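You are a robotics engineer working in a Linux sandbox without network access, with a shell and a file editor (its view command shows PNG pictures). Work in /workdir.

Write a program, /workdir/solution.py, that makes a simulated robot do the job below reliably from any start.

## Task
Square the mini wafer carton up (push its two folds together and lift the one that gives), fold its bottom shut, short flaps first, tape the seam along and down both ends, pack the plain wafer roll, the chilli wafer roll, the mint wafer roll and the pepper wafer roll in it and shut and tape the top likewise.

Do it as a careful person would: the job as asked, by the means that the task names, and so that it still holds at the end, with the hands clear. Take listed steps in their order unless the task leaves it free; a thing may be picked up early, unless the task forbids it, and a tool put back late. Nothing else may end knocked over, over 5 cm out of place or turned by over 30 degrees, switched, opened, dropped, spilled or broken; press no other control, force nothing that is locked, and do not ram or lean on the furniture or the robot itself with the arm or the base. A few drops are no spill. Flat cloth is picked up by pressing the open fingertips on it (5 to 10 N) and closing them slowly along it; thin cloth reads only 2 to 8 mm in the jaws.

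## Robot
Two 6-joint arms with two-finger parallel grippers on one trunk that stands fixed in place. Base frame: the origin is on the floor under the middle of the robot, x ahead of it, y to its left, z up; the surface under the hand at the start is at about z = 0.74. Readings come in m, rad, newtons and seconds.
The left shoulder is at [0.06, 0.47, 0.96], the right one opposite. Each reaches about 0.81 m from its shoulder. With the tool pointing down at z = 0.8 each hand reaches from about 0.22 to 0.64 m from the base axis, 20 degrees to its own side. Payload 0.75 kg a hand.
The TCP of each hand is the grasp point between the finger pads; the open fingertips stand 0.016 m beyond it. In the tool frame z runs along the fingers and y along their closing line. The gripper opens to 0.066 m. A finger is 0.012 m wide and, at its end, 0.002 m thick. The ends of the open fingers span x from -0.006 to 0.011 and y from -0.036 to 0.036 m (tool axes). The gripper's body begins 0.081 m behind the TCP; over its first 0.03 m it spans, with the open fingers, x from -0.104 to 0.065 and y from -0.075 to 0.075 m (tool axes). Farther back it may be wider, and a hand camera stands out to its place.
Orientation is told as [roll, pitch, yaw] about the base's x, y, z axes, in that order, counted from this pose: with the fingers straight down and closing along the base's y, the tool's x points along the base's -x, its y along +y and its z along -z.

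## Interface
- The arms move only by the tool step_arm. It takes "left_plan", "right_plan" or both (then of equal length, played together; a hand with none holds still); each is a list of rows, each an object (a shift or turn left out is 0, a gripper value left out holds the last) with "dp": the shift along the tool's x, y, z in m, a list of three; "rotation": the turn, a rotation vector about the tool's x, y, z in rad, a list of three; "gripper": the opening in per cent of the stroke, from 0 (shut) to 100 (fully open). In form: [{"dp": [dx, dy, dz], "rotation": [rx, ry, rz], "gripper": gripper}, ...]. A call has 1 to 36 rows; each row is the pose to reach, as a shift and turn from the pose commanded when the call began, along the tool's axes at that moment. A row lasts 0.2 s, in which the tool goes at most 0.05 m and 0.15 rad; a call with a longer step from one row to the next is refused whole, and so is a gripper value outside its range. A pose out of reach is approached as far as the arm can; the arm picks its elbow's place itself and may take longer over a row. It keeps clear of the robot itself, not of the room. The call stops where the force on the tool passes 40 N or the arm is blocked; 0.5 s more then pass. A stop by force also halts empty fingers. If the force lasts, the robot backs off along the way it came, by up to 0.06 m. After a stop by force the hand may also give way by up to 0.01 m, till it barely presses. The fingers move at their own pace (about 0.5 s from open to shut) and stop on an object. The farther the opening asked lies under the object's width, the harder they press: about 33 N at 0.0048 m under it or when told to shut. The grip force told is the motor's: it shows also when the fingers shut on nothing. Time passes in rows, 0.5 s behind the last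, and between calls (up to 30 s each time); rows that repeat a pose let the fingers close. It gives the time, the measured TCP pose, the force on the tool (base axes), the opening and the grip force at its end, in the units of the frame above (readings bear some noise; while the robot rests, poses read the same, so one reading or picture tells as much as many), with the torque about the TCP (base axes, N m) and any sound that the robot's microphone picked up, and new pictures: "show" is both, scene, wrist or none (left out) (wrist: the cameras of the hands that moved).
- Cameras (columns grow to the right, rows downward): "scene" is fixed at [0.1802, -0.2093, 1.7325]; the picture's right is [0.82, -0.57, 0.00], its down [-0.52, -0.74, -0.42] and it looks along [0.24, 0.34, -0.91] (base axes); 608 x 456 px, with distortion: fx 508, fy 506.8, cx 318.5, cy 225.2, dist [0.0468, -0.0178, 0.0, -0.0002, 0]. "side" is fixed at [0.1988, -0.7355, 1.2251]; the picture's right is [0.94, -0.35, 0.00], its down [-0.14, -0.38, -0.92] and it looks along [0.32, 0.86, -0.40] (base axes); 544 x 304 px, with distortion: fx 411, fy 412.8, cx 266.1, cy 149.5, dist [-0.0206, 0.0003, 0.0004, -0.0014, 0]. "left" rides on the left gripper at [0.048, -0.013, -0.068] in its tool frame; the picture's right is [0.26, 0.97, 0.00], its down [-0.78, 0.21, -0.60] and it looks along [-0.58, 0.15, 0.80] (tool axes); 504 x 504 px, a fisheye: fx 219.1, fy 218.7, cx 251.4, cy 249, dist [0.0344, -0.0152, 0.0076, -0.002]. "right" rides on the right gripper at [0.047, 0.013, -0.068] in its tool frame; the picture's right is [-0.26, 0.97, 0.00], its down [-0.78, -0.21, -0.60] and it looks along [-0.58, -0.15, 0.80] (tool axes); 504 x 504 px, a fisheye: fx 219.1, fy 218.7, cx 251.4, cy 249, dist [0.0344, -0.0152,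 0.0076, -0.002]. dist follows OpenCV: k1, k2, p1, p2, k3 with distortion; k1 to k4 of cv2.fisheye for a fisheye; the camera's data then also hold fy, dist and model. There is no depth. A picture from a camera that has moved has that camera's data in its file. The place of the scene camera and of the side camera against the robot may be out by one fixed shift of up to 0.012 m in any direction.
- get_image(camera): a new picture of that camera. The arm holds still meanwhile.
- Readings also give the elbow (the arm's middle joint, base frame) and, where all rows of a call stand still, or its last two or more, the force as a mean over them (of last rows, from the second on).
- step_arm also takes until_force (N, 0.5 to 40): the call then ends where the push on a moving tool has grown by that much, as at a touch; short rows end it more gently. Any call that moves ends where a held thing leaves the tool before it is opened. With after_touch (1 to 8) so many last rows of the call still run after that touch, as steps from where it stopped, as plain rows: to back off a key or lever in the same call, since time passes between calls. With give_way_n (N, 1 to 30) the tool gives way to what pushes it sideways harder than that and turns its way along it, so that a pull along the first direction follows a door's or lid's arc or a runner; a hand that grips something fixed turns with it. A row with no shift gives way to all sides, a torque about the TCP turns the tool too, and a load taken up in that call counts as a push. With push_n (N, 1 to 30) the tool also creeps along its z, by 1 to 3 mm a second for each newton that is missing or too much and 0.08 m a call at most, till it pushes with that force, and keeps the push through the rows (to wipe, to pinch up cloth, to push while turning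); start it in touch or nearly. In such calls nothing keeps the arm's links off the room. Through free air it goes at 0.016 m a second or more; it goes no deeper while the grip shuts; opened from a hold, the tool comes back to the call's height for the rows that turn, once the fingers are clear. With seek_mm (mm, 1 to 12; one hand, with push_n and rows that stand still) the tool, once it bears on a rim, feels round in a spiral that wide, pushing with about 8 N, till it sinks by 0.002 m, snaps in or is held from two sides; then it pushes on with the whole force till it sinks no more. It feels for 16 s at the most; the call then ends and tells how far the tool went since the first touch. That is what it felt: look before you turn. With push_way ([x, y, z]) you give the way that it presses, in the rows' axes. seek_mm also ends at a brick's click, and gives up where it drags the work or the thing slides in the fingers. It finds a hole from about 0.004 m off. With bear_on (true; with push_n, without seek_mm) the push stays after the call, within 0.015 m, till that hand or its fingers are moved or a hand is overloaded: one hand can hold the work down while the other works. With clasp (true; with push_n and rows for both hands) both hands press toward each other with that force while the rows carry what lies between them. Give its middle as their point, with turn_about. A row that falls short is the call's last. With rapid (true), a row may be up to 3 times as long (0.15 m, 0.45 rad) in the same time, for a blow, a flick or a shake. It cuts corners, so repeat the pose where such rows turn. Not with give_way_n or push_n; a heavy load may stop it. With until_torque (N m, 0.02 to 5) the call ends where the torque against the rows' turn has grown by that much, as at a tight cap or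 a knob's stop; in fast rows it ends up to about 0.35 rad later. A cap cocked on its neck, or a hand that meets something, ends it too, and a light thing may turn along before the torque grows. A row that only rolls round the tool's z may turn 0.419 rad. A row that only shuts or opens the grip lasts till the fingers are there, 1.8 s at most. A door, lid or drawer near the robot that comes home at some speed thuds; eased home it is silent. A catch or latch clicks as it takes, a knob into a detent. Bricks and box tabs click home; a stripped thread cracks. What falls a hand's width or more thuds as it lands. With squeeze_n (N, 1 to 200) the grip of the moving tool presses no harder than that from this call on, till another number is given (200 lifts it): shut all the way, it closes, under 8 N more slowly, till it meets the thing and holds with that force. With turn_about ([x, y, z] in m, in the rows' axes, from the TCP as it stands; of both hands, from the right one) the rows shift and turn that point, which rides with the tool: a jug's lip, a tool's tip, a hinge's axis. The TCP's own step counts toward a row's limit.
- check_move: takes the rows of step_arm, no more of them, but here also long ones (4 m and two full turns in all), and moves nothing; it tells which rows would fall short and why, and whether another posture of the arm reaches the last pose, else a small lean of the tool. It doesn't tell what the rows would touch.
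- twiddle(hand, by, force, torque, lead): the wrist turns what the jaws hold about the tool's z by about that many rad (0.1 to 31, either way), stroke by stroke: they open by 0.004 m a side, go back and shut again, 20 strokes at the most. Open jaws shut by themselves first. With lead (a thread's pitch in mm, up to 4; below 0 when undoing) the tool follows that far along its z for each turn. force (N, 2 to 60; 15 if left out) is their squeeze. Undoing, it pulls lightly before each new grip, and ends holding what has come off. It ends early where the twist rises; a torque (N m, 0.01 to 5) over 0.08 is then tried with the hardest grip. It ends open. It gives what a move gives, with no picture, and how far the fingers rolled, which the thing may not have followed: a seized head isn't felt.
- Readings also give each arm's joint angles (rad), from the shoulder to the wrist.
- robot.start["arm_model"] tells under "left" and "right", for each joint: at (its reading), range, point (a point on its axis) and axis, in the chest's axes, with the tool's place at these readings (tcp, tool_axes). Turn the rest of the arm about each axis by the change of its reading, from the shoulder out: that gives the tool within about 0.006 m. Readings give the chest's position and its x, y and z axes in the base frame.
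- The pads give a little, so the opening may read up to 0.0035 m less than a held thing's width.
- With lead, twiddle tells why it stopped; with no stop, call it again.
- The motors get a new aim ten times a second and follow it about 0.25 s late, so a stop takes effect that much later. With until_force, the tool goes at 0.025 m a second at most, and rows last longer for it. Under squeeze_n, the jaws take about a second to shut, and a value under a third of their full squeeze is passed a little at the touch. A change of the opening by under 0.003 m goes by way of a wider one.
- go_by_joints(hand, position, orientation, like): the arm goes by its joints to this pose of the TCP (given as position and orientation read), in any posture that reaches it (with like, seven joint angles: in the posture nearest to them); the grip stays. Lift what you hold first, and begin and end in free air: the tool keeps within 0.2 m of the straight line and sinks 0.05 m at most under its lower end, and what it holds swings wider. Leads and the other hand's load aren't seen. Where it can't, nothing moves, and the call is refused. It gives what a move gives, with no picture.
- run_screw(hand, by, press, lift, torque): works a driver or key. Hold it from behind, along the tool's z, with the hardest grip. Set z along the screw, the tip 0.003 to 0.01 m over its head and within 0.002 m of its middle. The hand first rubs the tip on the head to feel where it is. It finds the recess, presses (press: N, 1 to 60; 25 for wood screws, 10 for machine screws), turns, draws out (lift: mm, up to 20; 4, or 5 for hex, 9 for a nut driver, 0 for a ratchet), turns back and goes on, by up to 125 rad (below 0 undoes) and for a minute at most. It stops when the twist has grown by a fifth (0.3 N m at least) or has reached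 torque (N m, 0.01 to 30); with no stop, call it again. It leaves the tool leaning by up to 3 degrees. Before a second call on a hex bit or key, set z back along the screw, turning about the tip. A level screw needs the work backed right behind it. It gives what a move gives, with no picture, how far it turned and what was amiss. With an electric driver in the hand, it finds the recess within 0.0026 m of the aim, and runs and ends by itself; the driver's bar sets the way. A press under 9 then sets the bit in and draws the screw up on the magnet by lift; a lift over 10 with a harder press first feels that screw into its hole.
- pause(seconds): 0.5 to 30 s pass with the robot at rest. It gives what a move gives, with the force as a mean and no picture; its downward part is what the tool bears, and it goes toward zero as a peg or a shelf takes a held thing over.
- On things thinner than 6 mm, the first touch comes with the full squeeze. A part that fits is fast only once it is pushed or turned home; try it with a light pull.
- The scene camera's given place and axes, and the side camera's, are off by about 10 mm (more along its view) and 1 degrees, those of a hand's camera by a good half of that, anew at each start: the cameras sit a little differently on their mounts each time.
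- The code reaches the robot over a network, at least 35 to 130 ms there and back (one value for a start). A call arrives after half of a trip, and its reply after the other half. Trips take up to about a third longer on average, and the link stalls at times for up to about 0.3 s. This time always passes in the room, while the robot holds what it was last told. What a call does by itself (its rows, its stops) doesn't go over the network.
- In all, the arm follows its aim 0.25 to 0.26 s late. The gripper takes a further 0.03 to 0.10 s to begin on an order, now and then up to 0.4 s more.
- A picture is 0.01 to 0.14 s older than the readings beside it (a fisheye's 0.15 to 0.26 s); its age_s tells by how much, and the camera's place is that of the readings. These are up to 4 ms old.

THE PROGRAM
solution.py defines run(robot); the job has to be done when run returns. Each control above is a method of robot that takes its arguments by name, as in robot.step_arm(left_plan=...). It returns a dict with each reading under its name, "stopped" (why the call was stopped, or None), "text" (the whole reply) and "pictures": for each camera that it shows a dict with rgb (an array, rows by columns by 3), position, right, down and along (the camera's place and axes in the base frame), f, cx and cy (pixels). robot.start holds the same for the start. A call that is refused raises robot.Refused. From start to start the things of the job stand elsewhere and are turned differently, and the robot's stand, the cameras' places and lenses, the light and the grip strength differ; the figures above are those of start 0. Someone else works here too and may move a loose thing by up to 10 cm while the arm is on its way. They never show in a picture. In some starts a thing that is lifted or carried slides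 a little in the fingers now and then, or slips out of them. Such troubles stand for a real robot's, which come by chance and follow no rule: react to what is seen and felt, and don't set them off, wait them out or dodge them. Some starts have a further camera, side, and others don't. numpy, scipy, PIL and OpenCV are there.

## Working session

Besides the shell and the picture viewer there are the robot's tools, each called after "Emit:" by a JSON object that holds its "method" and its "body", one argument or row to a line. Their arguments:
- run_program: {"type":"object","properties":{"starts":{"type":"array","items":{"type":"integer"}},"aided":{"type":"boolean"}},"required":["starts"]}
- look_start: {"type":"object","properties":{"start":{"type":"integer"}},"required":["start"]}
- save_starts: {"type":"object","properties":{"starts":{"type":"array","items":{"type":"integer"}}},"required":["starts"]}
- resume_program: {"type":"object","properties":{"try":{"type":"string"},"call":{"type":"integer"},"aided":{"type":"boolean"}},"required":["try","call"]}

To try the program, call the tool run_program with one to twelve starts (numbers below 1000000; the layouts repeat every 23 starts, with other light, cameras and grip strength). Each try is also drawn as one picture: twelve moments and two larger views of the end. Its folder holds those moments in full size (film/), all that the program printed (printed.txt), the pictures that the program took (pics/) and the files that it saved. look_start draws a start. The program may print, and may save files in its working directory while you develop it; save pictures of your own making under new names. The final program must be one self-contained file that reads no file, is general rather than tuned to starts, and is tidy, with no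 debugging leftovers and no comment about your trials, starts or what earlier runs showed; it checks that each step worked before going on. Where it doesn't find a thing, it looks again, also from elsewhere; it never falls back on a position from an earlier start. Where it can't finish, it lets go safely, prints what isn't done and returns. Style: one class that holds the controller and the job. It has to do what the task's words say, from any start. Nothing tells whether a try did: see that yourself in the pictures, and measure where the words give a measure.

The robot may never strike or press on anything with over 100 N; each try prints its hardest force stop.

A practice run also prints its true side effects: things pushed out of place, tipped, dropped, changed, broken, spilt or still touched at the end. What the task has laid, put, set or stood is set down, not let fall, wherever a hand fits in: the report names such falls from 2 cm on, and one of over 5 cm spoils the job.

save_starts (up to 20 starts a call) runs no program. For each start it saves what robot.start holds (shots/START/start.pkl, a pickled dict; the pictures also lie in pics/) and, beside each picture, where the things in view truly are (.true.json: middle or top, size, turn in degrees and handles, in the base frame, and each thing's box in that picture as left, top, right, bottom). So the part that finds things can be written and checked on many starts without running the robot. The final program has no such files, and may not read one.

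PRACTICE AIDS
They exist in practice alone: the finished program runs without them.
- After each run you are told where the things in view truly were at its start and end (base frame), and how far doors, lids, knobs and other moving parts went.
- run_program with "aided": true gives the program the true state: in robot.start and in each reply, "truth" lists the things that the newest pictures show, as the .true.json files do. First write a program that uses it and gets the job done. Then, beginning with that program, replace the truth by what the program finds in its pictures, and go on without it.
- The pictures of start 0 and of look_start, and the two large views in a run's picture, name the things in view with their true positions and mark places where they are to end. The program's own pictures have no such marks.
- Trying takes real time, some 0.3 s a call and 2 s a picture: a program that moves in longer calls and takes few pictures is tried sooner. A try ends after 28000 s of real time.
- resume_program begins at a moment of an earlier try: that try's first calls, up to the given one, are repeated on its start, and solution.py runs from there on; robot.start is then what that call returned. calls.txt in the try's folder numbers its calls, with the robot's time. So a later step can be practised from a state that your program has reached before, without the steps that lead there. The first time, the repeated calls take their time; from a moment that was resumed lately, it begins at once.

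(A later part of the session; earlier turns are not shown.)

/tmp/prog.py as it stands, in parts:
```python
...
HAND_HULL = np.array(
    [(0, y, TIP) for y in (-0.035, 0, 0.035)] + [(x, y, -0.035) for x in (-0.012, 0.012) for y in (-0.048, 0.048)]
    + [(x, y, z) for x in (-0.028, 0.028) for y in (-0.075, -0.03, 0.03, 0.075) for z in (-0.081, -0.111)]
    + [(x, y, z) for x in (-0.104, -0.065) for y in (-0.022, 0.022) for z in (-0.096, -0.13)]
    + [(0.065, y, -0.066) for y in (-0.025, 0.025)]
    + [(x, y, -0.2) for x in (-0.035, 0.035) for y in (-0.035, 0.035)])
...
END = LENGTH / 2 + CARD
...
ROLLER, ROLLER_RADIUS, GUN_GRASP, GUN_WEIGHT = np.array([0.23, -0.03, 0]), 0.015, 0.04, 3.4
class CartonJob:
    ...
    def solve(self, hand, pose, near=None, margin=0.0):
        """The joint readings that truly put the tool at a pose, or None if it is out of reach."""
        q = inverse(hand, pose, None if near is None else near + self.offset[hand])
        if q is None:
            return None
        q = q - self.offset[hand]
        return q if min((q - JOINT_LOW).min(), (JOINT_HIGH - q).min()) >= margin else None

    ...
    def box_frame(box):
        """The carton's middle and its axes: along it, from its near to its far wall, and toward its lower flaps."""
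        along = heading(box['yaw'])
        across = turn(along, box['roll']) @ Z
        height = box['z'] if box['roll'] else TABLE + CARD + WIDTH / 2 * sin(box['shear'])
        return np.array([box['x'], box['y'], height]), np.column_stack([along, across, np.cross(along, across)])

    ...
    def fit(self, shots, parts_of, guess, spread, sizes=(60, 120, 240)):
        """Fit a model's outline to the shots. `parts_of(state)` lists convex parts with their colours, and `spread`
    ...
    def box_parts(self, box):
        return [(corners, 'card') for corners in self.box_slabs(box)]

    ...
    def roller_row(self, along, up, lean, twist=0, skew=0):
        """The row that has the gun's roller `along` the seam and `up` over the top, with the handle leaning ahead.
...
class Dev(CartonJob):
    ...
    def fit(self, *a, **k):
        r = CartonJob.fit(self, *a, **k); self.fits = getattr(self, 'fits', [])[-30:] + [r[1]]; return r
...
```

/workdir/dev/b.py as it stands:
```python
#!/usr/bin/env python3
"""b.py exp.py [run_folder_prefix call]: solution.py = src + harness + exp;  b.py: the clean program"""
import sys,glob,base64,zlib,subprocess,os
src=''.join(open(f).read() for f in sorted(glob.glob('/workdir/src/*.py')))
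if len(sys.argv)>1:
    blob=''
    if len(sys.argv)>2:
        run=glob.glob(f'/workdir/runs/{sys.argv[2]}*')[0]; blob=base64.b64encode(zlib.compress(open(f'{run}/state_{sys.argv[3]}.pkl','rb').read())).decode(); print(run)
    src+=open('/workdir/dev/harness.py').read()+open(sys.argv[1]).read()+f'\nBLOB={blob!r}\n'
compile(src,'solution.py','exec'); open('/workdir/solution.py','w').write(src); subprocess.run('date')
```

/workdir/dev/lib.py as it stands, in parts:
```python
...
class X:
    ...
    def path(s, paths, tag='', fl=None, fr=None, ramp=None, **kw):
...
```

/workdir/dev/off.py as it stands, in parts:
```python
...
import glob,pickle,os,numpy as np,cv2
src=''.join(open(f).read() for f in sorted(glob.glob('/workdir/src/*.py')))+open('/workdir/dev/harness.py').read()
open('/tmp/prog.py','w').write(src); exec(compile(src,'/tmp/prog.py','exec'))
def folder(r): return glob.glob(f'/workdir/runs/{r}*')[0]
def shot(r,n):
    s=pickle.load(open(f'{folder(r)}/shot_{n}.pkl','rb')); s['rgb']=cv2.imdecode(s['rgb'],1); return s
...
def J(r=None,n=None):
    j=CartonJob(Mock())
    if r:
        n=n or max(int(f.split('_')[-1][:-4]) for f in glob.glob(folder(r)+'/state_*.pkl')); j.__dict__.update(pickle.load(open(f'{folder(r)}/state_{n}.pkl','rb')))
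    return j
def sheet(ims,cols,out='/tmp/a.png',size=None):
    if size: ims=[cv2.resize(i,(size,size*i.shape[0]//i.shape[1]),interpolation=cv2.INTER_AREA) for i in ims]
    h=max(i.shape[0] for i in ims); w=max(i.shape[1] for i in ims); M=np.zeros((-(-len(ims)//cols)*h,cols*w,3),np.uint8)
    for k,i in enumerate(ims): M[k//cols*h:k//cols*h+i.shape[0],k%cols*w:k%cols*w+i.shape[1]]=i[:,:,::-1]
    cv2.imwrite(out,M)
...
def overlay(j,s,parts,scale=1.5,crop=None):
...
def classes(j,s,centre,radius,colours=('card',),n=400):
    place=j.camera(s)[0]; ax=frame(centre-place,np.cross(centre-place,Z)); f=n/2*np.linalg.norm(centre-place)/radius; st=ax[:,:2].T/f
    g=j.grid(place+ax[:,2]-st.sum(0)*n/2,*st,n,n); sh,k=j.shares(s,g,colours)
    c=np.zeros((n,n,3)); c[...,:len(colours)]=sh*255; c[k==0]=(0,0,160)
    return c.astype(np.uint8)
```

```bash
cd /workdir; sed -n 1,60p runs/096_start4/notes.txt | cut -c1-170 | grep -vE "^==" | head -48; echo; grep -E "^#1(2[5-9]|3[0-8]) " runs/096_start4/moves.txt | cut -c1-170
```

```text
#35 fit_gun 0.875 0.349 -0.409 9.797 0
#38 box 413,-10 yaw 94 roll 0 sh 2 fl 0,0,0,0 fit 0.99 || wall 2 bot 0/0/0/-0 top 0/0/0/? c=414,-11,746 yaw -86 tilt 0
#41 approach 0.001 0.999
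#48 box 384,-98 yaw 89 roll 0 sh 2 fl 0,0,0,0 fit 0.99,0.99 || wall 2 bot 0/0/0/0 top 0/0/0/?
#51 approach 0.001 0.968
#57 spread 0.001
#67 box 386,-91 yaw 88 roll 0 sh 2 fl 0,0,0,0 fit 0.56,0.97,0.99 || wall 2 bot 0/0/0/-0 top 0/0/0/? c=386,-90,746 yaw -92 tilt 0
#70 approach 0.002 0.973
#76 spread 0.020
#88 box 385,-88 yaw 88 roll 0 sh 4 fl 0,0,0,0 fit 0.58,0.99,0.99 || wall 2 bot 0/0/0/-0 top 0/0/0/? c=386,-88,746 yaw -92 tilt 0
#91 approach 0.002 0.945
#97 spread 0.012
#109 box 387,-25 yaw 88 roll 0 sh 88 fl 0,0,0,0 fit 0.96,0.96,0.45 || wall 88 bot ?/0/0/-0 top 0/0/0/-0 c=387,-25,816 yaw -92 tilt 0
#112 approach 0.002 0.833
#122 box 368,-51 yaw 90 roll 90 sh 92 fl 0,0,0,0 fit 0.99,0.61 || wall 92 bot 0/0/0/-0 top ?/-0/0/-0 c=368,-52,854 yaw -90 tilt 90
#125 approach 0.001 0.903
#131 box 370,-52 yaw 90 roll 90 sh 90 fl 0,0,56,56 fit 0.97,0.88,0.87,0.79 || wall 90 bot 0/0/58/58 top ?/0/0/-0 c=370,-53,854 yaw -90 tilt 90
#134 approach 0.001 0.903
#148 box 358,-65 yaw 86 roll 90 sh 89 fl 0,22,56,56 fit 0.67,0.87 || wall 89 bot 0/22/81/83 top ?/-1/0/-0 c=358,-64,854 yaw -94 tilt 90
#151 approach 0.002 0.922
#162 shut left 0.001
#165 shut right 0.000
#170 box 365,-66 yaw 84 roll 90 sh 89 fl 53,52,87,87 fit 0.88,0.81 || wall 90 bot 52/52/87/87 top ?/1/0/-0 c=366,-66,854 yaw -96 tilt 90
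#173 approach 0.001 0.948
#179 box 382,-94 yaw 144 roll 90 sh 90 fl 52,50,87,87 fit 0.94,0.48 || wall 90 bot 52/52/87/87 top -0/1/0/-0 c=383,-95,854 yaw -36 tilt 90
#181 fit_gun 0.999 0.349 -0.410 10.068 0
#183 gun 0.000 0.991
#190 held 0.937 0.130 0.031 0.154 -51.873 0.349 179.688
#193 approach 0.020 0.742
#195 box 380,-94 yaw 144 roll 90 sh 89 fl 53,50,87,87 fit 0.99 || wall 90 bot 52/52/87/87 top ?/1/0/? c=383,-95,854 yaw -36 tilt 90
#197 approach 0.023 0.751
#199 box 381,-95 yaw 144 roll 90 sh 89 fl 53,51,87,87 fit 1.00 || wall 90 bot 52/52/87/87 top ?/1/0/? c=383,-95,854 yaw -36 tilt 90
#201 approach 0.021 0.759
#203 box 381,-95 yaw 144 roll 90 sh 89 fl 53,50,87,87 fit 1.00 || wall 90 bot 52/52/87/87 top ?/1/0/? c=383,-95,854 yaw -36 tilt 90
#215 box 382,-95 yaw 144 roll 90 sh 90 fl 52,50,87,87 fit 0.93 || wall 90 bot 52/52/87/87 top -0/1/0/-0 c=383,-95,854 yaw -36 tilt 90
#217 fit_gun 1.000 0.350 -0.403 -0.318 0
#219 gun 0.000 0.993
#226 held 0.940 0.133 0.031 0.148 -50.645 0.555 179.521
#229 approach 0.021 0.753
#231 box 382,-95 yaw 144 roll 90 sh 89 fl 53,51,87,87 fit 0.99 || wall 90 bot 52/52/87/87 top ?/1/0/? c=383,-95,854 yaw -36 tilt 90
#233 approach 0.017 0.763
#235 box 381,-95 yaw 144 roll 90 sh 89 fl 53,51,87,87 fit 0.99 || wall 90 bot 52/52/87/87 top ?/1/0/? c=383,-95,854 yaw -36 tilt 90
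#237 approach 0.020 0.759
#239 box 381,-95 yaw 144 roll 90 sh 89 fl 53,51,87,87 fit 0.99 || wall 90 bot 52/52/87/87 top ?/1/0/? c=383,-95,854 yaw -36 tilt 90
#252 box 382,-94 yaw 144 roll 90 sh 90 fl 53,50,87,87 fit 0.95 || wall 90 bot 52/52/87/87 top -0/1/0/? c=383,-95,854 yaw -36 tilt 90
#254 fit_gun 0.996 0.349 -0.406 -0.055 0
#256 gun 0.001 0.983
#263 held 0.939 0.137 0.031 0.146 -49.768 0.523 179.563

#126 crease_short_flaps |l 368,74,940 e=-0,-0,-1 F=-2,2,-0 g=0/20 |r 367,-176,941 e=0,1,-0 F=-3,-3,0 g=0/20 
#127 crease_short_flaps |l 369,22,878 e=1,-0,2 F=-0,-0,6 g=0/20 |r 369,-124,879 e=2,1,3 F=0,-0,6 g=0/20 
#128 crease_short_flaps |l 367,78,975 e=-2,1,-1 F=3,-2,-1 g=0/20 |r 366,-182,974 e=-1,-1,-1 F=3,2,-2 g=0/20 
#129 travel |l 375,103,1064 e=1,2,1 F=-0,-1,-3 g=66/0 |r 376,-202,1062 e=0,-0,1 F=1,1,-2 g=66/0 
#132 travel |l 340,73,946 e=-0,-1,-2 F=0,-1,2 g=0/21 |r 433,-175,961 e=0,-2,-0 F=-0,-0,1 g=66/0 
#135 shut_flaps |l 341,33,885 e=0,-1,5 F=0,-1,4 g=0/21 |r 432,-133,899 e=-0,0,5 F=1,-0,6 g=66/0 
#136 shut_flaps |l 340,33,883 e=-1,-1,2 F=3,-4,20 g=0/20 |r 433,-133,897 e=-0,-0,3 F=-0,-2,21 g=65/0 
#137 shut_flaps |r 408,-131,908 e=0,0,0 F=1,-1,7 g=33/1  STOP stopped in row 15 (right hand): the held thing left the tool; the comm
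#138 retreat |l 339,49,923 e=1,1,7 F=2,-3,-1 g=0/20 
```

```bash
cd /workdir; grep -vE "^==" runs/096_start2/notes.txt | sed -n '14,60p' | cut -c1-150; echo; grep -E "^#(12[6-9]|13[0-4]|15[3-6]|17[0-3]|18[5-9]|19[0-8]|21[7-9]|22[0-2]) " runs/096_start2/moves.txt | cut -c1-130
```

```text
#108 shut right 0.002
#113 box 379,-47 yaw 86 roll 90 sh 88 fl 52,50,87,87 fit 0.90,0.84 || wall 88 bot 53/52/88/88 top ?/0/0/-0 c=386,-48,854 yaw -94 tilt 90
#116 approach 0.001 0.962
#122 box 383,-93 yaw 144 roll 90 sh 89 fl 51,51,87,87 fit 0.95,0.49 || wall 88 bot 53/52/88/88 top 1/0/?/-0 c=389,-94,854 yaw -35 tilt 90
#124 fit_gun 0.989 0.345 -0.410 10.103 0
#126 gun 0.001 1.000
#133 held 0.895 0.139 0.031 0.141 -48.845 0.494 179.055
#146 box 387,-39 yaw 159 roll 90 sh 89 fl 52,52,87,87 fit 0.93 || wall 88 bot 52/52/88/88 top ?/0/0/? c=393,-40,854 yaw -20 tilt 90
#152 fit_gun 0.917 0.371 -0.144 -16.897 180
#154 gun 0.009 0.943
#167 box 396,6 yaw 155 roll 90 sh 89 fl 52,53,87,87 fit 0.95 || wall 89 bot 53/52/88/88 top ?/2/0/? c=402,6,854 yaw -24 tilt 90
#169 fit_gun 1.000 0.351 -0.148 166.416 0
#171 gun 0.005 0.757
#184 box 397,10 yaw 155 roll 90 sh 89 fl 52,49,87,87 fit 0.95 || wall 89 bot 52/52/88/88 top -2/1/?/? c=404,10,854 yaw -24 tilt 90
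#186 fit_gun 0.950 0.367 -0.151 -14.102 180
#188 gun 0.002 0.949
#210 box 399,15 yaw 155 roll 90 sh 89 fl 52,49,87,87 fit 0.93 || wall 89 bot 52/52/88/88 top -1/1/?/? c=406,15,854 yaw -25 tilt 90
#216 fit_gun 0.988 0.254 -0.133 -55.393 0
#218 gun 0.002 0.990
#234 box 399,15 yaw 155 roll 90 sh 89 fl 52,51,87,87 fit 0.95 || wall 89 bot 52/52/88/88 top -1/1/?/? c=406,15,854 yaw -25 tilt 90
#236 fit_gun 0.994 0.251 -0.136 -53.988 0
#238 gun 0.001 0.985
#251 box 399,15 yaw 155 roll 90 sh 89 fl 52,44,87,87 fit 0.93 || wall 89 bot 52/52/88/88 top -1/1/0/? c=406,15,854 yaw -25 tilt 90
#253 fit_gun 0.994 0.251 -0.137 -53.926 0
#255 gun 0.000 0.985
#268 box 399,15 yaw 155 roll 90 sh 89 fl 52,44,87,87 fit 0.92 || wall 89 bot 52/52/88/88 top -1/1/0/? c=406,15,854 yaw -25 tilt 90

#127 grasp_gun |r 384,-402,811 e=-0,1,1 F=1,-0,2 g=66/0 
#128 grasp_gun |r 382,-402,748 e=-2,1,-2 F=1,0,1 g=66/0 
#129 grasp_gun |r 383,-403,748 e=-1,0,-2 F=0,0,1 g=22/16 
#130 take_gun |r 455,-396,902 e=-0,-1,-2 F=-5,-1,-5 g=22/17 
#131 take_gun |r 455,-396,902 e=-0,-1,-1 F=-4,-1,-4 g=22/32 
#132 take_gun |r 455,-397,983 e=0,-2,-1 F=-0,-0,-6 g=22/32 
#134 travel |r 527,-323,1034 e=0,0,0 F=4,0,1 g=0/26 heard: thud STOP stopped in row 9 (right hand): the held thing left the tool; 
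#153 travel |r 336,-131,861 e=1,2,-1 F=-2,-2,1 g=66/0 
#155 grasp_gun |r 337,-129,811 e=2,4,9 F=-0,-1,12 g=66/0 
#156 grasp_gun |r 344,-117,804 e=0,0,0 F=-2,-2,6 g=66/0  STOP stopped in row 4 (right hand): the force on the tool changed by as m
#170 travel |r 388,-157,871 e=-0,-0,-2 F=1,1,1 g=66/0 
#172 grasp_gun |r 387,-157,812 e=-2,-0,-1 F=2,1,1 g=66/0 
#173 grasp_gun |r 392,-150,803 e=0,0,0 F=-1,-2,5 g=66/0  STOP stopped in row 3 (right hand): the force on the tool changed by as m
#185 travel |r 344,-181,922 e=1,0,-2 F=0,1,3 g=66/0 
#187 travel |r 331,-141,862 e=1,1,-0 F=-3,-2,0 g=66/0 
#189 grasp_gun |r 331,-142,802 e=0,0,-0 F=0,2,2 g=66/0 
#190 grasp_gun |r 329,-143,741 e=-1,-1,-1 F=0,0,1 g=66/0 
#191 grasp_gun |r 329,-142,740 e=-1,-0,-2 F=-0,-0,4 g=20/10 
#192 recover_gun |r 510,-188,1005 e=1,-1,-0 F=-8,-4,-7 g=18/11 
#192 recover_gun |r 510,-188,1005 e=1,-1,-0 F=-8,-4,-7 g=18/11 
#193 retreat |l 413,170,1093 e=1,1,-1 F=-0,-1,-2 g=66/0 
#194 retreat |l 413,170,1106 e=1,1,2 F=-3,2,-2 g=66/0 
#195 retreat |r 510,-187,1019 e=1,-0,-6 F=-4,-2,-6 g=18/10 
#196 retreat |r 510,-188,1027 e=1,-1,-9 F=-6,-3,-6 g=18/10 
#197 travel |l 301,418,1035 e=1,-2,1 F=3,-1,0 g=66/0 
#198 travel |r 543,-313,1138 e=0,0,0 F=-5,-2,-3 g=3/0 heard: thud STOP stopped in row 20 (right hand): the held thing left the too
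#217 travel |r 233,-102,871 e=1,-0,-2 F=0,1,2 g=66/0 
#219 grasp_gun |r 232,-101,813 e=-0,0,-0 F=-1,1,2 g=66/0 
#220 grasp_gun |r 231,-102,788 e=-1,-0,35 F=0,0,1 g=66/0 
#221 grasp_gun |r 230,-103,786 e=-2,-1,33 F=0,0,1 g=22/10 
#222 recover_gun |r 234,-103,807 e=0,0,0 F=0,1,1 g=10/0  STOP stopped in row 5 (right hand): the held thing left the tool; the com
```

```bash
cd /workdir; sed -i "s#def folder(r): return glob.glob(f'/workdir/runs/{r}\*')\[0\]#def folder(r): return sorted(glob.glob(f'/workdir/runs/{r}*'),key=len)[0]#" dev/off.py; sed -i "s#run=glob.glob(f'/workdir/runs/{sys.argv\[2\]}\*')\[0\]#run=sorted(glob.glob(f'/workdir/runs/{sys.argv[2]}*'),key=len)[0]#" dev/b.py
cat > /tmp/v.py <<'E'
import sys; sys.path.insert(0,'/workdir/dev')
from off import *
ims=[]
r='096_start4'; j=J(r,193); s=shot(r,193); b,f=j.fit([s],j.box_parts,j.box,{'x':.02,'y':.02,'yaw':5}); print(b,f)
ims+=[overlay(j,s,j.box_parts(j.box),1.2),overlay(j,s,j.box_parts(b),1.2),classes(j,s,j.box_frame(j.box)[0],0.25)]
r='096_start2'
for n in (145,146,152,154,169,171,186,216,218):
    ims.append(cv2.resize(shot(r,n)['rgb'],(400,400))); cv2.putText(ims[-1],str(n),(5,20),0,0.7,(0,255,0),2)
sheet(ims,4,size=400)
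E
python /tmp/v.py
```

```text
{'x': np.float64(0.402095848954281), 'y': np.float64(-0.10793802664328803), 'z': 0.854, 'yaw': np.float64(143.645273877761), 'roll': 90, 'shear': np.float64(89.93755765022073), 'lower': 0, 'near': np.float64(51.627225257586296), 'far': np.float64(49.843533264450336), 'left': 87, 'right': 87} 0.74228966
```

View /tmp/a.png

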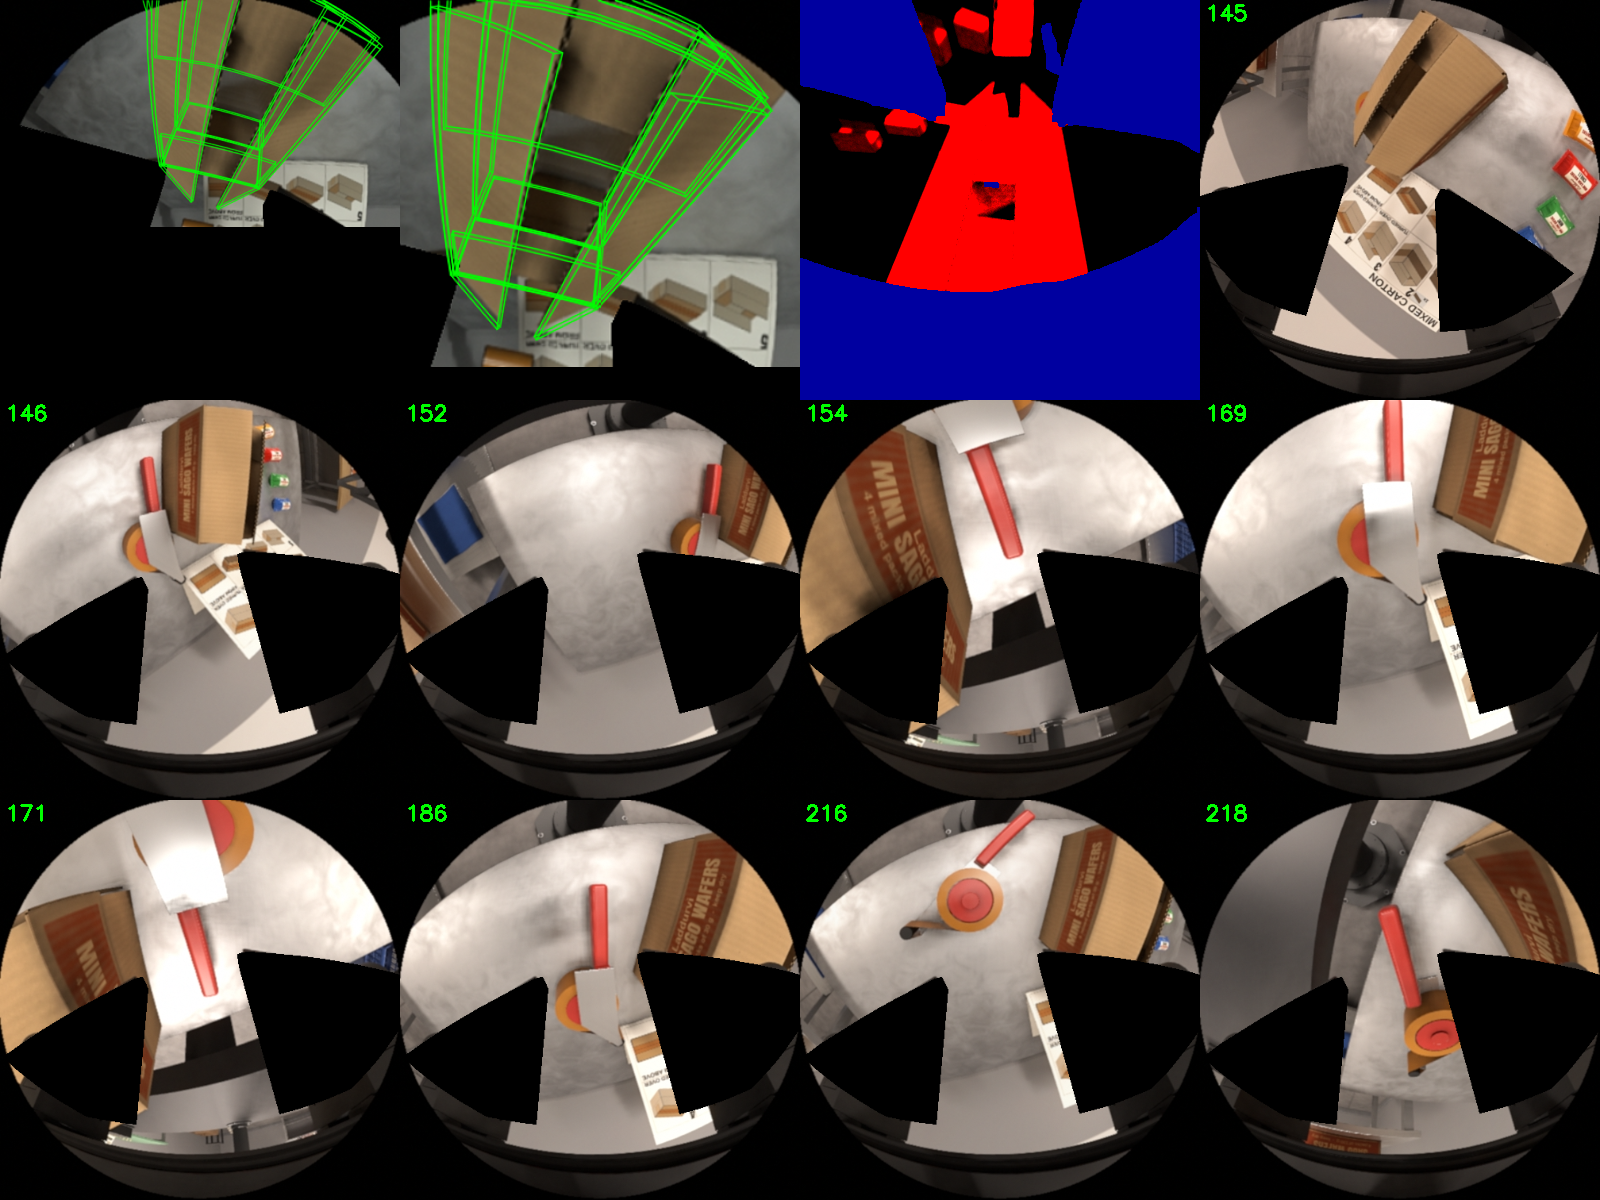

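```bash
cd /workdir; grep -H "left the tool\|left the t" runs/*/moves.txt | cut -c1-125; echo; for d in runs/0[6-9]*; do [ -f $d/moves.txt ] && echo "$(basename $d) guns $(grep -c 'take_gun.*g=2[0-9]/1[0-9]' $d/moves.txt) rolls $(grep -c 'take_roll.*g=4' $d/moves.txt)"; done | grep -v "guns 0 rolls 0" | tr '\n' ';'; echo; grep -E "^#1(3[3-9]|4[0-9]|50) " runs/096_start6/moves.txt | grep -v hold_ | cut -c1-130; grep -E "held" runs/096_start6/notes.txt | head -4
```

```text
runs/085_start5/moves.txt:#239 take_gun |r 415,-405,907 e=0,0,0 F=0,-1,0 g=0/19  STOP stopped in row 16 (right hand): the hel
runs/090_start0/moves.txt:#164 travel |r 305,-417,1038 e=0,0,0 F=-1,-1,-1 g=0/26 heard: thud STOP stopped in row 16 (right ha
runs/096_start1/moves.txt:#298 shut_flaps |r 412,-65,837 e=0,0,0 F=2,-0,5 g=33/1  STOP stopped in row 14 (right hand): the he
runs/096_start11/moves.txt:#660 shut_flaps |r 414,-64,837 e=0,0,0 F=2,0,3 g=33/1  STOP stopped in row 14 (right hand): the he
runs/096_start2/moves.txt:#134 travel |r 527,-323,1034 e=0,0,0 F=4,0,1 g=0/26 heard: thud STOP stopped in row 9 (right hand):
runs/096_start2/moves.txt:#198 travel |r 543,-313,1138 e=0,0,0 F=-5,-2,-3 g=3/0 heard: thud STOP stopped in row 20 (right han
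runs/096_start2/moves.txt:#222 recover_gun |r 234,-103,807 e=0,0,0 F=0,1,1 g=10/0  STOP stopped in row 5 (right hand): the he
runs/096_start4/moves.txt:#137 shut_flaps |r 408,-131,908 e=0,0,0 F=1,-1,7 g=33/1  STOP stopped in row 15 (right hand): the h

071_start1 guns 0 rolls 6;073_start1 guns 0 rolls 2;087_start9 guns 2 rolls 0;088_start0 guns 2 rolls 0;088_start5 guns 12 rolls 0;088_start6 guns 2 rolls 0;090_start0 guns 2 rolls 0;090_start3 guns 4 rolls 8;090_start5 guns 12 rolls 8;090_start6 guns 24 rolls 0;096_start1 guns 2 rolls 8;096_start10 guns 8 rolls 0;096_start11 guns 6 rolls 8;096_start2 guns 1 rolls 0;096_start4 guns 8 rolls 0;096_start6 guns 22 rolls 0;
#134 travel |r 587,-212,1139 e=0,-0,-0 F=-6,-2,-6 g=22/20 
#135 travel |l 350,-72,990 e=0,0,-2 F=-2,6,-2 g=58/0 
#141 tape_seam |r 591,-216,1012 e=0,-2,-4 F=1,0,-4 g=22/19 
#142 tape_seam |r 575,-202,1009 e=-3,4,-7 F=8,-0,-4 g=22/20 
#143 tape_seam |r 574,-201,1010 e=-3,4,-5 F=7,-1,-4 g=23/20 
#144 tape_seam |r 574,-201,1011 e=-2,3,-5 F=9,-1,-4 g=24/20 
#145 tape_seam |r 575,-202,1010 e=-1,2,-6 F=8,-1,-6 g=24/20 
#146 tape_seam |r 575,-203,1010 e=-0,1,-6 F=11,-0,-5 g=25/20 
#147 tape_seam |r 575,-203,1011 e=-0,0,-5 F=12,-2,-6 g=26/20 
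#148 tape_seam |r 576,-203,1050 e=0,1,-6 F=5,-3,-7 g=26/20 
#149 tape_seam |r 494,-144,1106 e=1,1,-6 F=4,3,-3 g=22/17 
#150 retreat |l 338,-63,932 e=-2,2,-3 F=-0,1,-2 g=33/0 
#133 held 0.938 0.141 0.030 0.139 -48.240 0.261 179.148
#140 held 0.936 0.141 0.030 0.139 -48.329 0.324 179.098
#173 held 0.940 0.141 0.030 0.138 -48.111 0.134 179.265
#180 held 0.934 0.141 0.030 0.138 -48.270 0.312 179.098
```

```bash
cd /workdir; for d in runs/09[06]* runs/088*; do echo "$(basename $d): $(grep -E 'shut_flaps \|r' $d/moves.txt | grep -E 'g=(2[0-9]|3[0-9])/' | cut -d' ' -f1,4-7,9 | tr '\n' ';')"; done; cat > /tmp/v.py <<'E'
import sys; sys.path.insert(0,'/workdir/dev')
from off import *
j=J('096_start1',372); wall=END+ROLLER_RADIUS
for lean in (58,61,64):
  for up in (-0.038,-0.044,-0.05):
    for dx in (0,0.015):
      j2=J('096_start1',372); j2.box={**j2.box,'x':j2.box['x']+dx}
      row=j2.roller_row(wall-0.011,up,lean,-1,5); P=row[0]+HAND_HULL@row[1].T; d=np.maximum(P[:,0]-0.16,P[:,2]-0.83); k=d.argmin()
      print(lean,up,dx,'deck',round(d.min()*1000),HAND_HULL[k],P[k].round(3),'q',j2.solve('right',row).round(2))
print(j.box)
E
python /tmp/v.py
```

```text
090_start0: #97 406,-129,906 e=2,-0,4 F=6,3,20 g=29/0;
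090_start3: #97 408,-131,905 e=2,-1,4 F=6,3,18 g=28/0;#300 413,-63,834 e=5,-1,3 F=6,3,17 g=28/1;
090_start5: #137 407,-122,904 e=1,-1,2 F=4,4,23 g=27/0;#412 416,-82,834 e=5,-2,3 F=8,5,16 g=30/0;
090_start6: #97 407,-130,908 e=3,-1,6 F=4,3,21 g=29/0;
096_start1: #97 408,-132,906 e=2,1,4 F=5,3,17 g=29/0;#298 412,-65,837 e=0,0,0 F=2,-0,5 g=33/1 STOP;#315 386,-80,835 e=3,-0,4 F=5,4,16 g=29/0;
096_start10: #97 406,-124,908 e=1,1,6 F=4,2,24 g=27/0;
096_start11: #97 404,-124,906 e=1,0,4 F=6,4,23 g=28/0;#660 414,-64,837 e=0,0,0 F=2,0,3 g=33/1 STOP;#677 391,-77,835 e=3,-0,4 F=5,4,15 g=28/0;
096_start2: #97 407,-126,906 e=1,1,4 F=4,3,21 g=28/0;
096_start4: #137 408,-131,908 e=0,0,0 F=1,-1,7 g=33/1 STOP;#154 387,-145,905 e=0,1,4 F=3,2,17 g=28/0;
096_start6: #97 408,-131,908 e=3,-1,6 F=4,3,22 g=28/0;
088_start0: #97 404,-129,905 e=1,-1,3 F=5,3,17 g=28/0;
088_start3: #159 407,-131,907 e=4,-1,5 F=5,4,19 g=29/0;
088_start5: #97 409,-127,905 e=4,-2,3 F=4,2,21 g=29/0;#119 371,-129,905 e=1,-0,3 F=3,1,22 g=28/0;
088_start6: #97 406,-131,907 e=2,-1,6 F=4,1,24 g=29/0;
58 -0.038 0 deck 45 [ 0.028  0.075 -0.081] [0.059 0.063 0.875] q [ 1.72  0.79  1.25 -1.22  1.35  0.77]
58 -0.038 0.015 deck 45 [ 0.028  0.075 -0.081] [0.074 0.063 0.875] q [ 1.69  0.78  1.26 -1.24  1.32  0.77]
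58 -0.044 0 deck 39 [ 0.028  0.075 -0.081] [0.059 0.063 0.869] q [ 1.72  0.8   1.25 -1.23  1.34  0.78]
58 -0.044 0.015 deck 39 [ 0.028  0.075 -0.081] [0.074 0.063 0.869] q [ 1.69  0.79  1.26 -1.24  1.32  0.78]
58 -0.05 0 deck 33 [ 0.028  0.075 -0.081] [0.059 0.063 0.863] q [ 1.72  0.81  1.25 -1.23  1.34  0.79]
58 -0.05 0.015 deck 33 [ 0.028  0.075 -0.081] [0.074 0.063 0.863] q [ 1.69  0.8   1.26 -1.24  1.31  0.79]
61 -0.038 0 deck 33 [ 0.028  0.075 -0.081] [0.055 0.065 0.863] q [ 1.74  0.84  1.2  -1.25  1.38  0.75]
61 -0.038 0.015 deck 33 [ 0.028  0.075 -0.081] [0.07  0.065 0.863] q [ 1.71  0.83  1.22 -1.26  1.36  0.75]
61 -0.044 0 deck 27 [ 0.028  0.075 -0.081] [0.055 0.065 0.857] q [ 1.74  0.85  1.2  -1.25  1.38  0.76]
61 -0.044 0.015 deck 27 [ 0.028  0.075 -0.081] [0.07  0.065 0.857] q [ 1.71  0.84  1.22 -1.26  1.35  0.76]
61 -0.05 0 deck 21 [ 0.028  0.075 -0.081] [0.055 0.065 0.851] q [ 1.74  0.86  1.2  -1.25  1.38  0.77]
61 -0.05 0.015 deck 21 [ 0.028  0.075 -0.081] [0.07  0.065 0.851] q [ 1.71  0.85  1.22 -1.27  1.35  0.77]
64 -0.038 0 deck 21 [ 0.028  0.075 -0.081] [0.052 0.067 0.851] q [ 1.75  0.89  1.16 -1.27  1.42  0.73]
64 -0.038 0.015 deck 21 [ 0.028  0.075 -0.081] [0.067 0.067 0.851] q [ 1.72  0.88  1.18 -1.29  1.39  0.73]
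64 -0.044 0 deck 15 [ 0.028  0.075 -0.081] [0.052 0.067 0.845] q [ 1.75  0.9   1.16 -1.28  1.42  0.74]
64 -0.044 0.015 deck 15 [ 0.028  0.075 -0.081] [0.067 0.067 0.845] q [ 1.72  0.89  1.18 -1.29  1.39  0.74]
64 -0.05 0 deck 9 [ 0.028  0.075 -0.081] [0.052 0.067 0.839] q [ 1.75  0.91  1.16 -1.28  1.41  0.75]
64 -0.05 0.015 deck 9 [ 0.028  0.075 -0.081] [0.067 0.067 0.839] q [ 1.72  0.9   1.18 -1.29  1.39  0.75]
{'x': np.float64(0.3824168537651109), 'y': np.float64(-0.0945429699416668), 'z': 0.7828, 'yaw': np.float64(140.8010478788915), 'roll': 90, 'shear': np.float64(91.547279021848), 'lower': 90, 'near': np.float64(51.77466987984119), 'far': np.float64(52.07361356511203), 'left': 87, 'right': 87}
```

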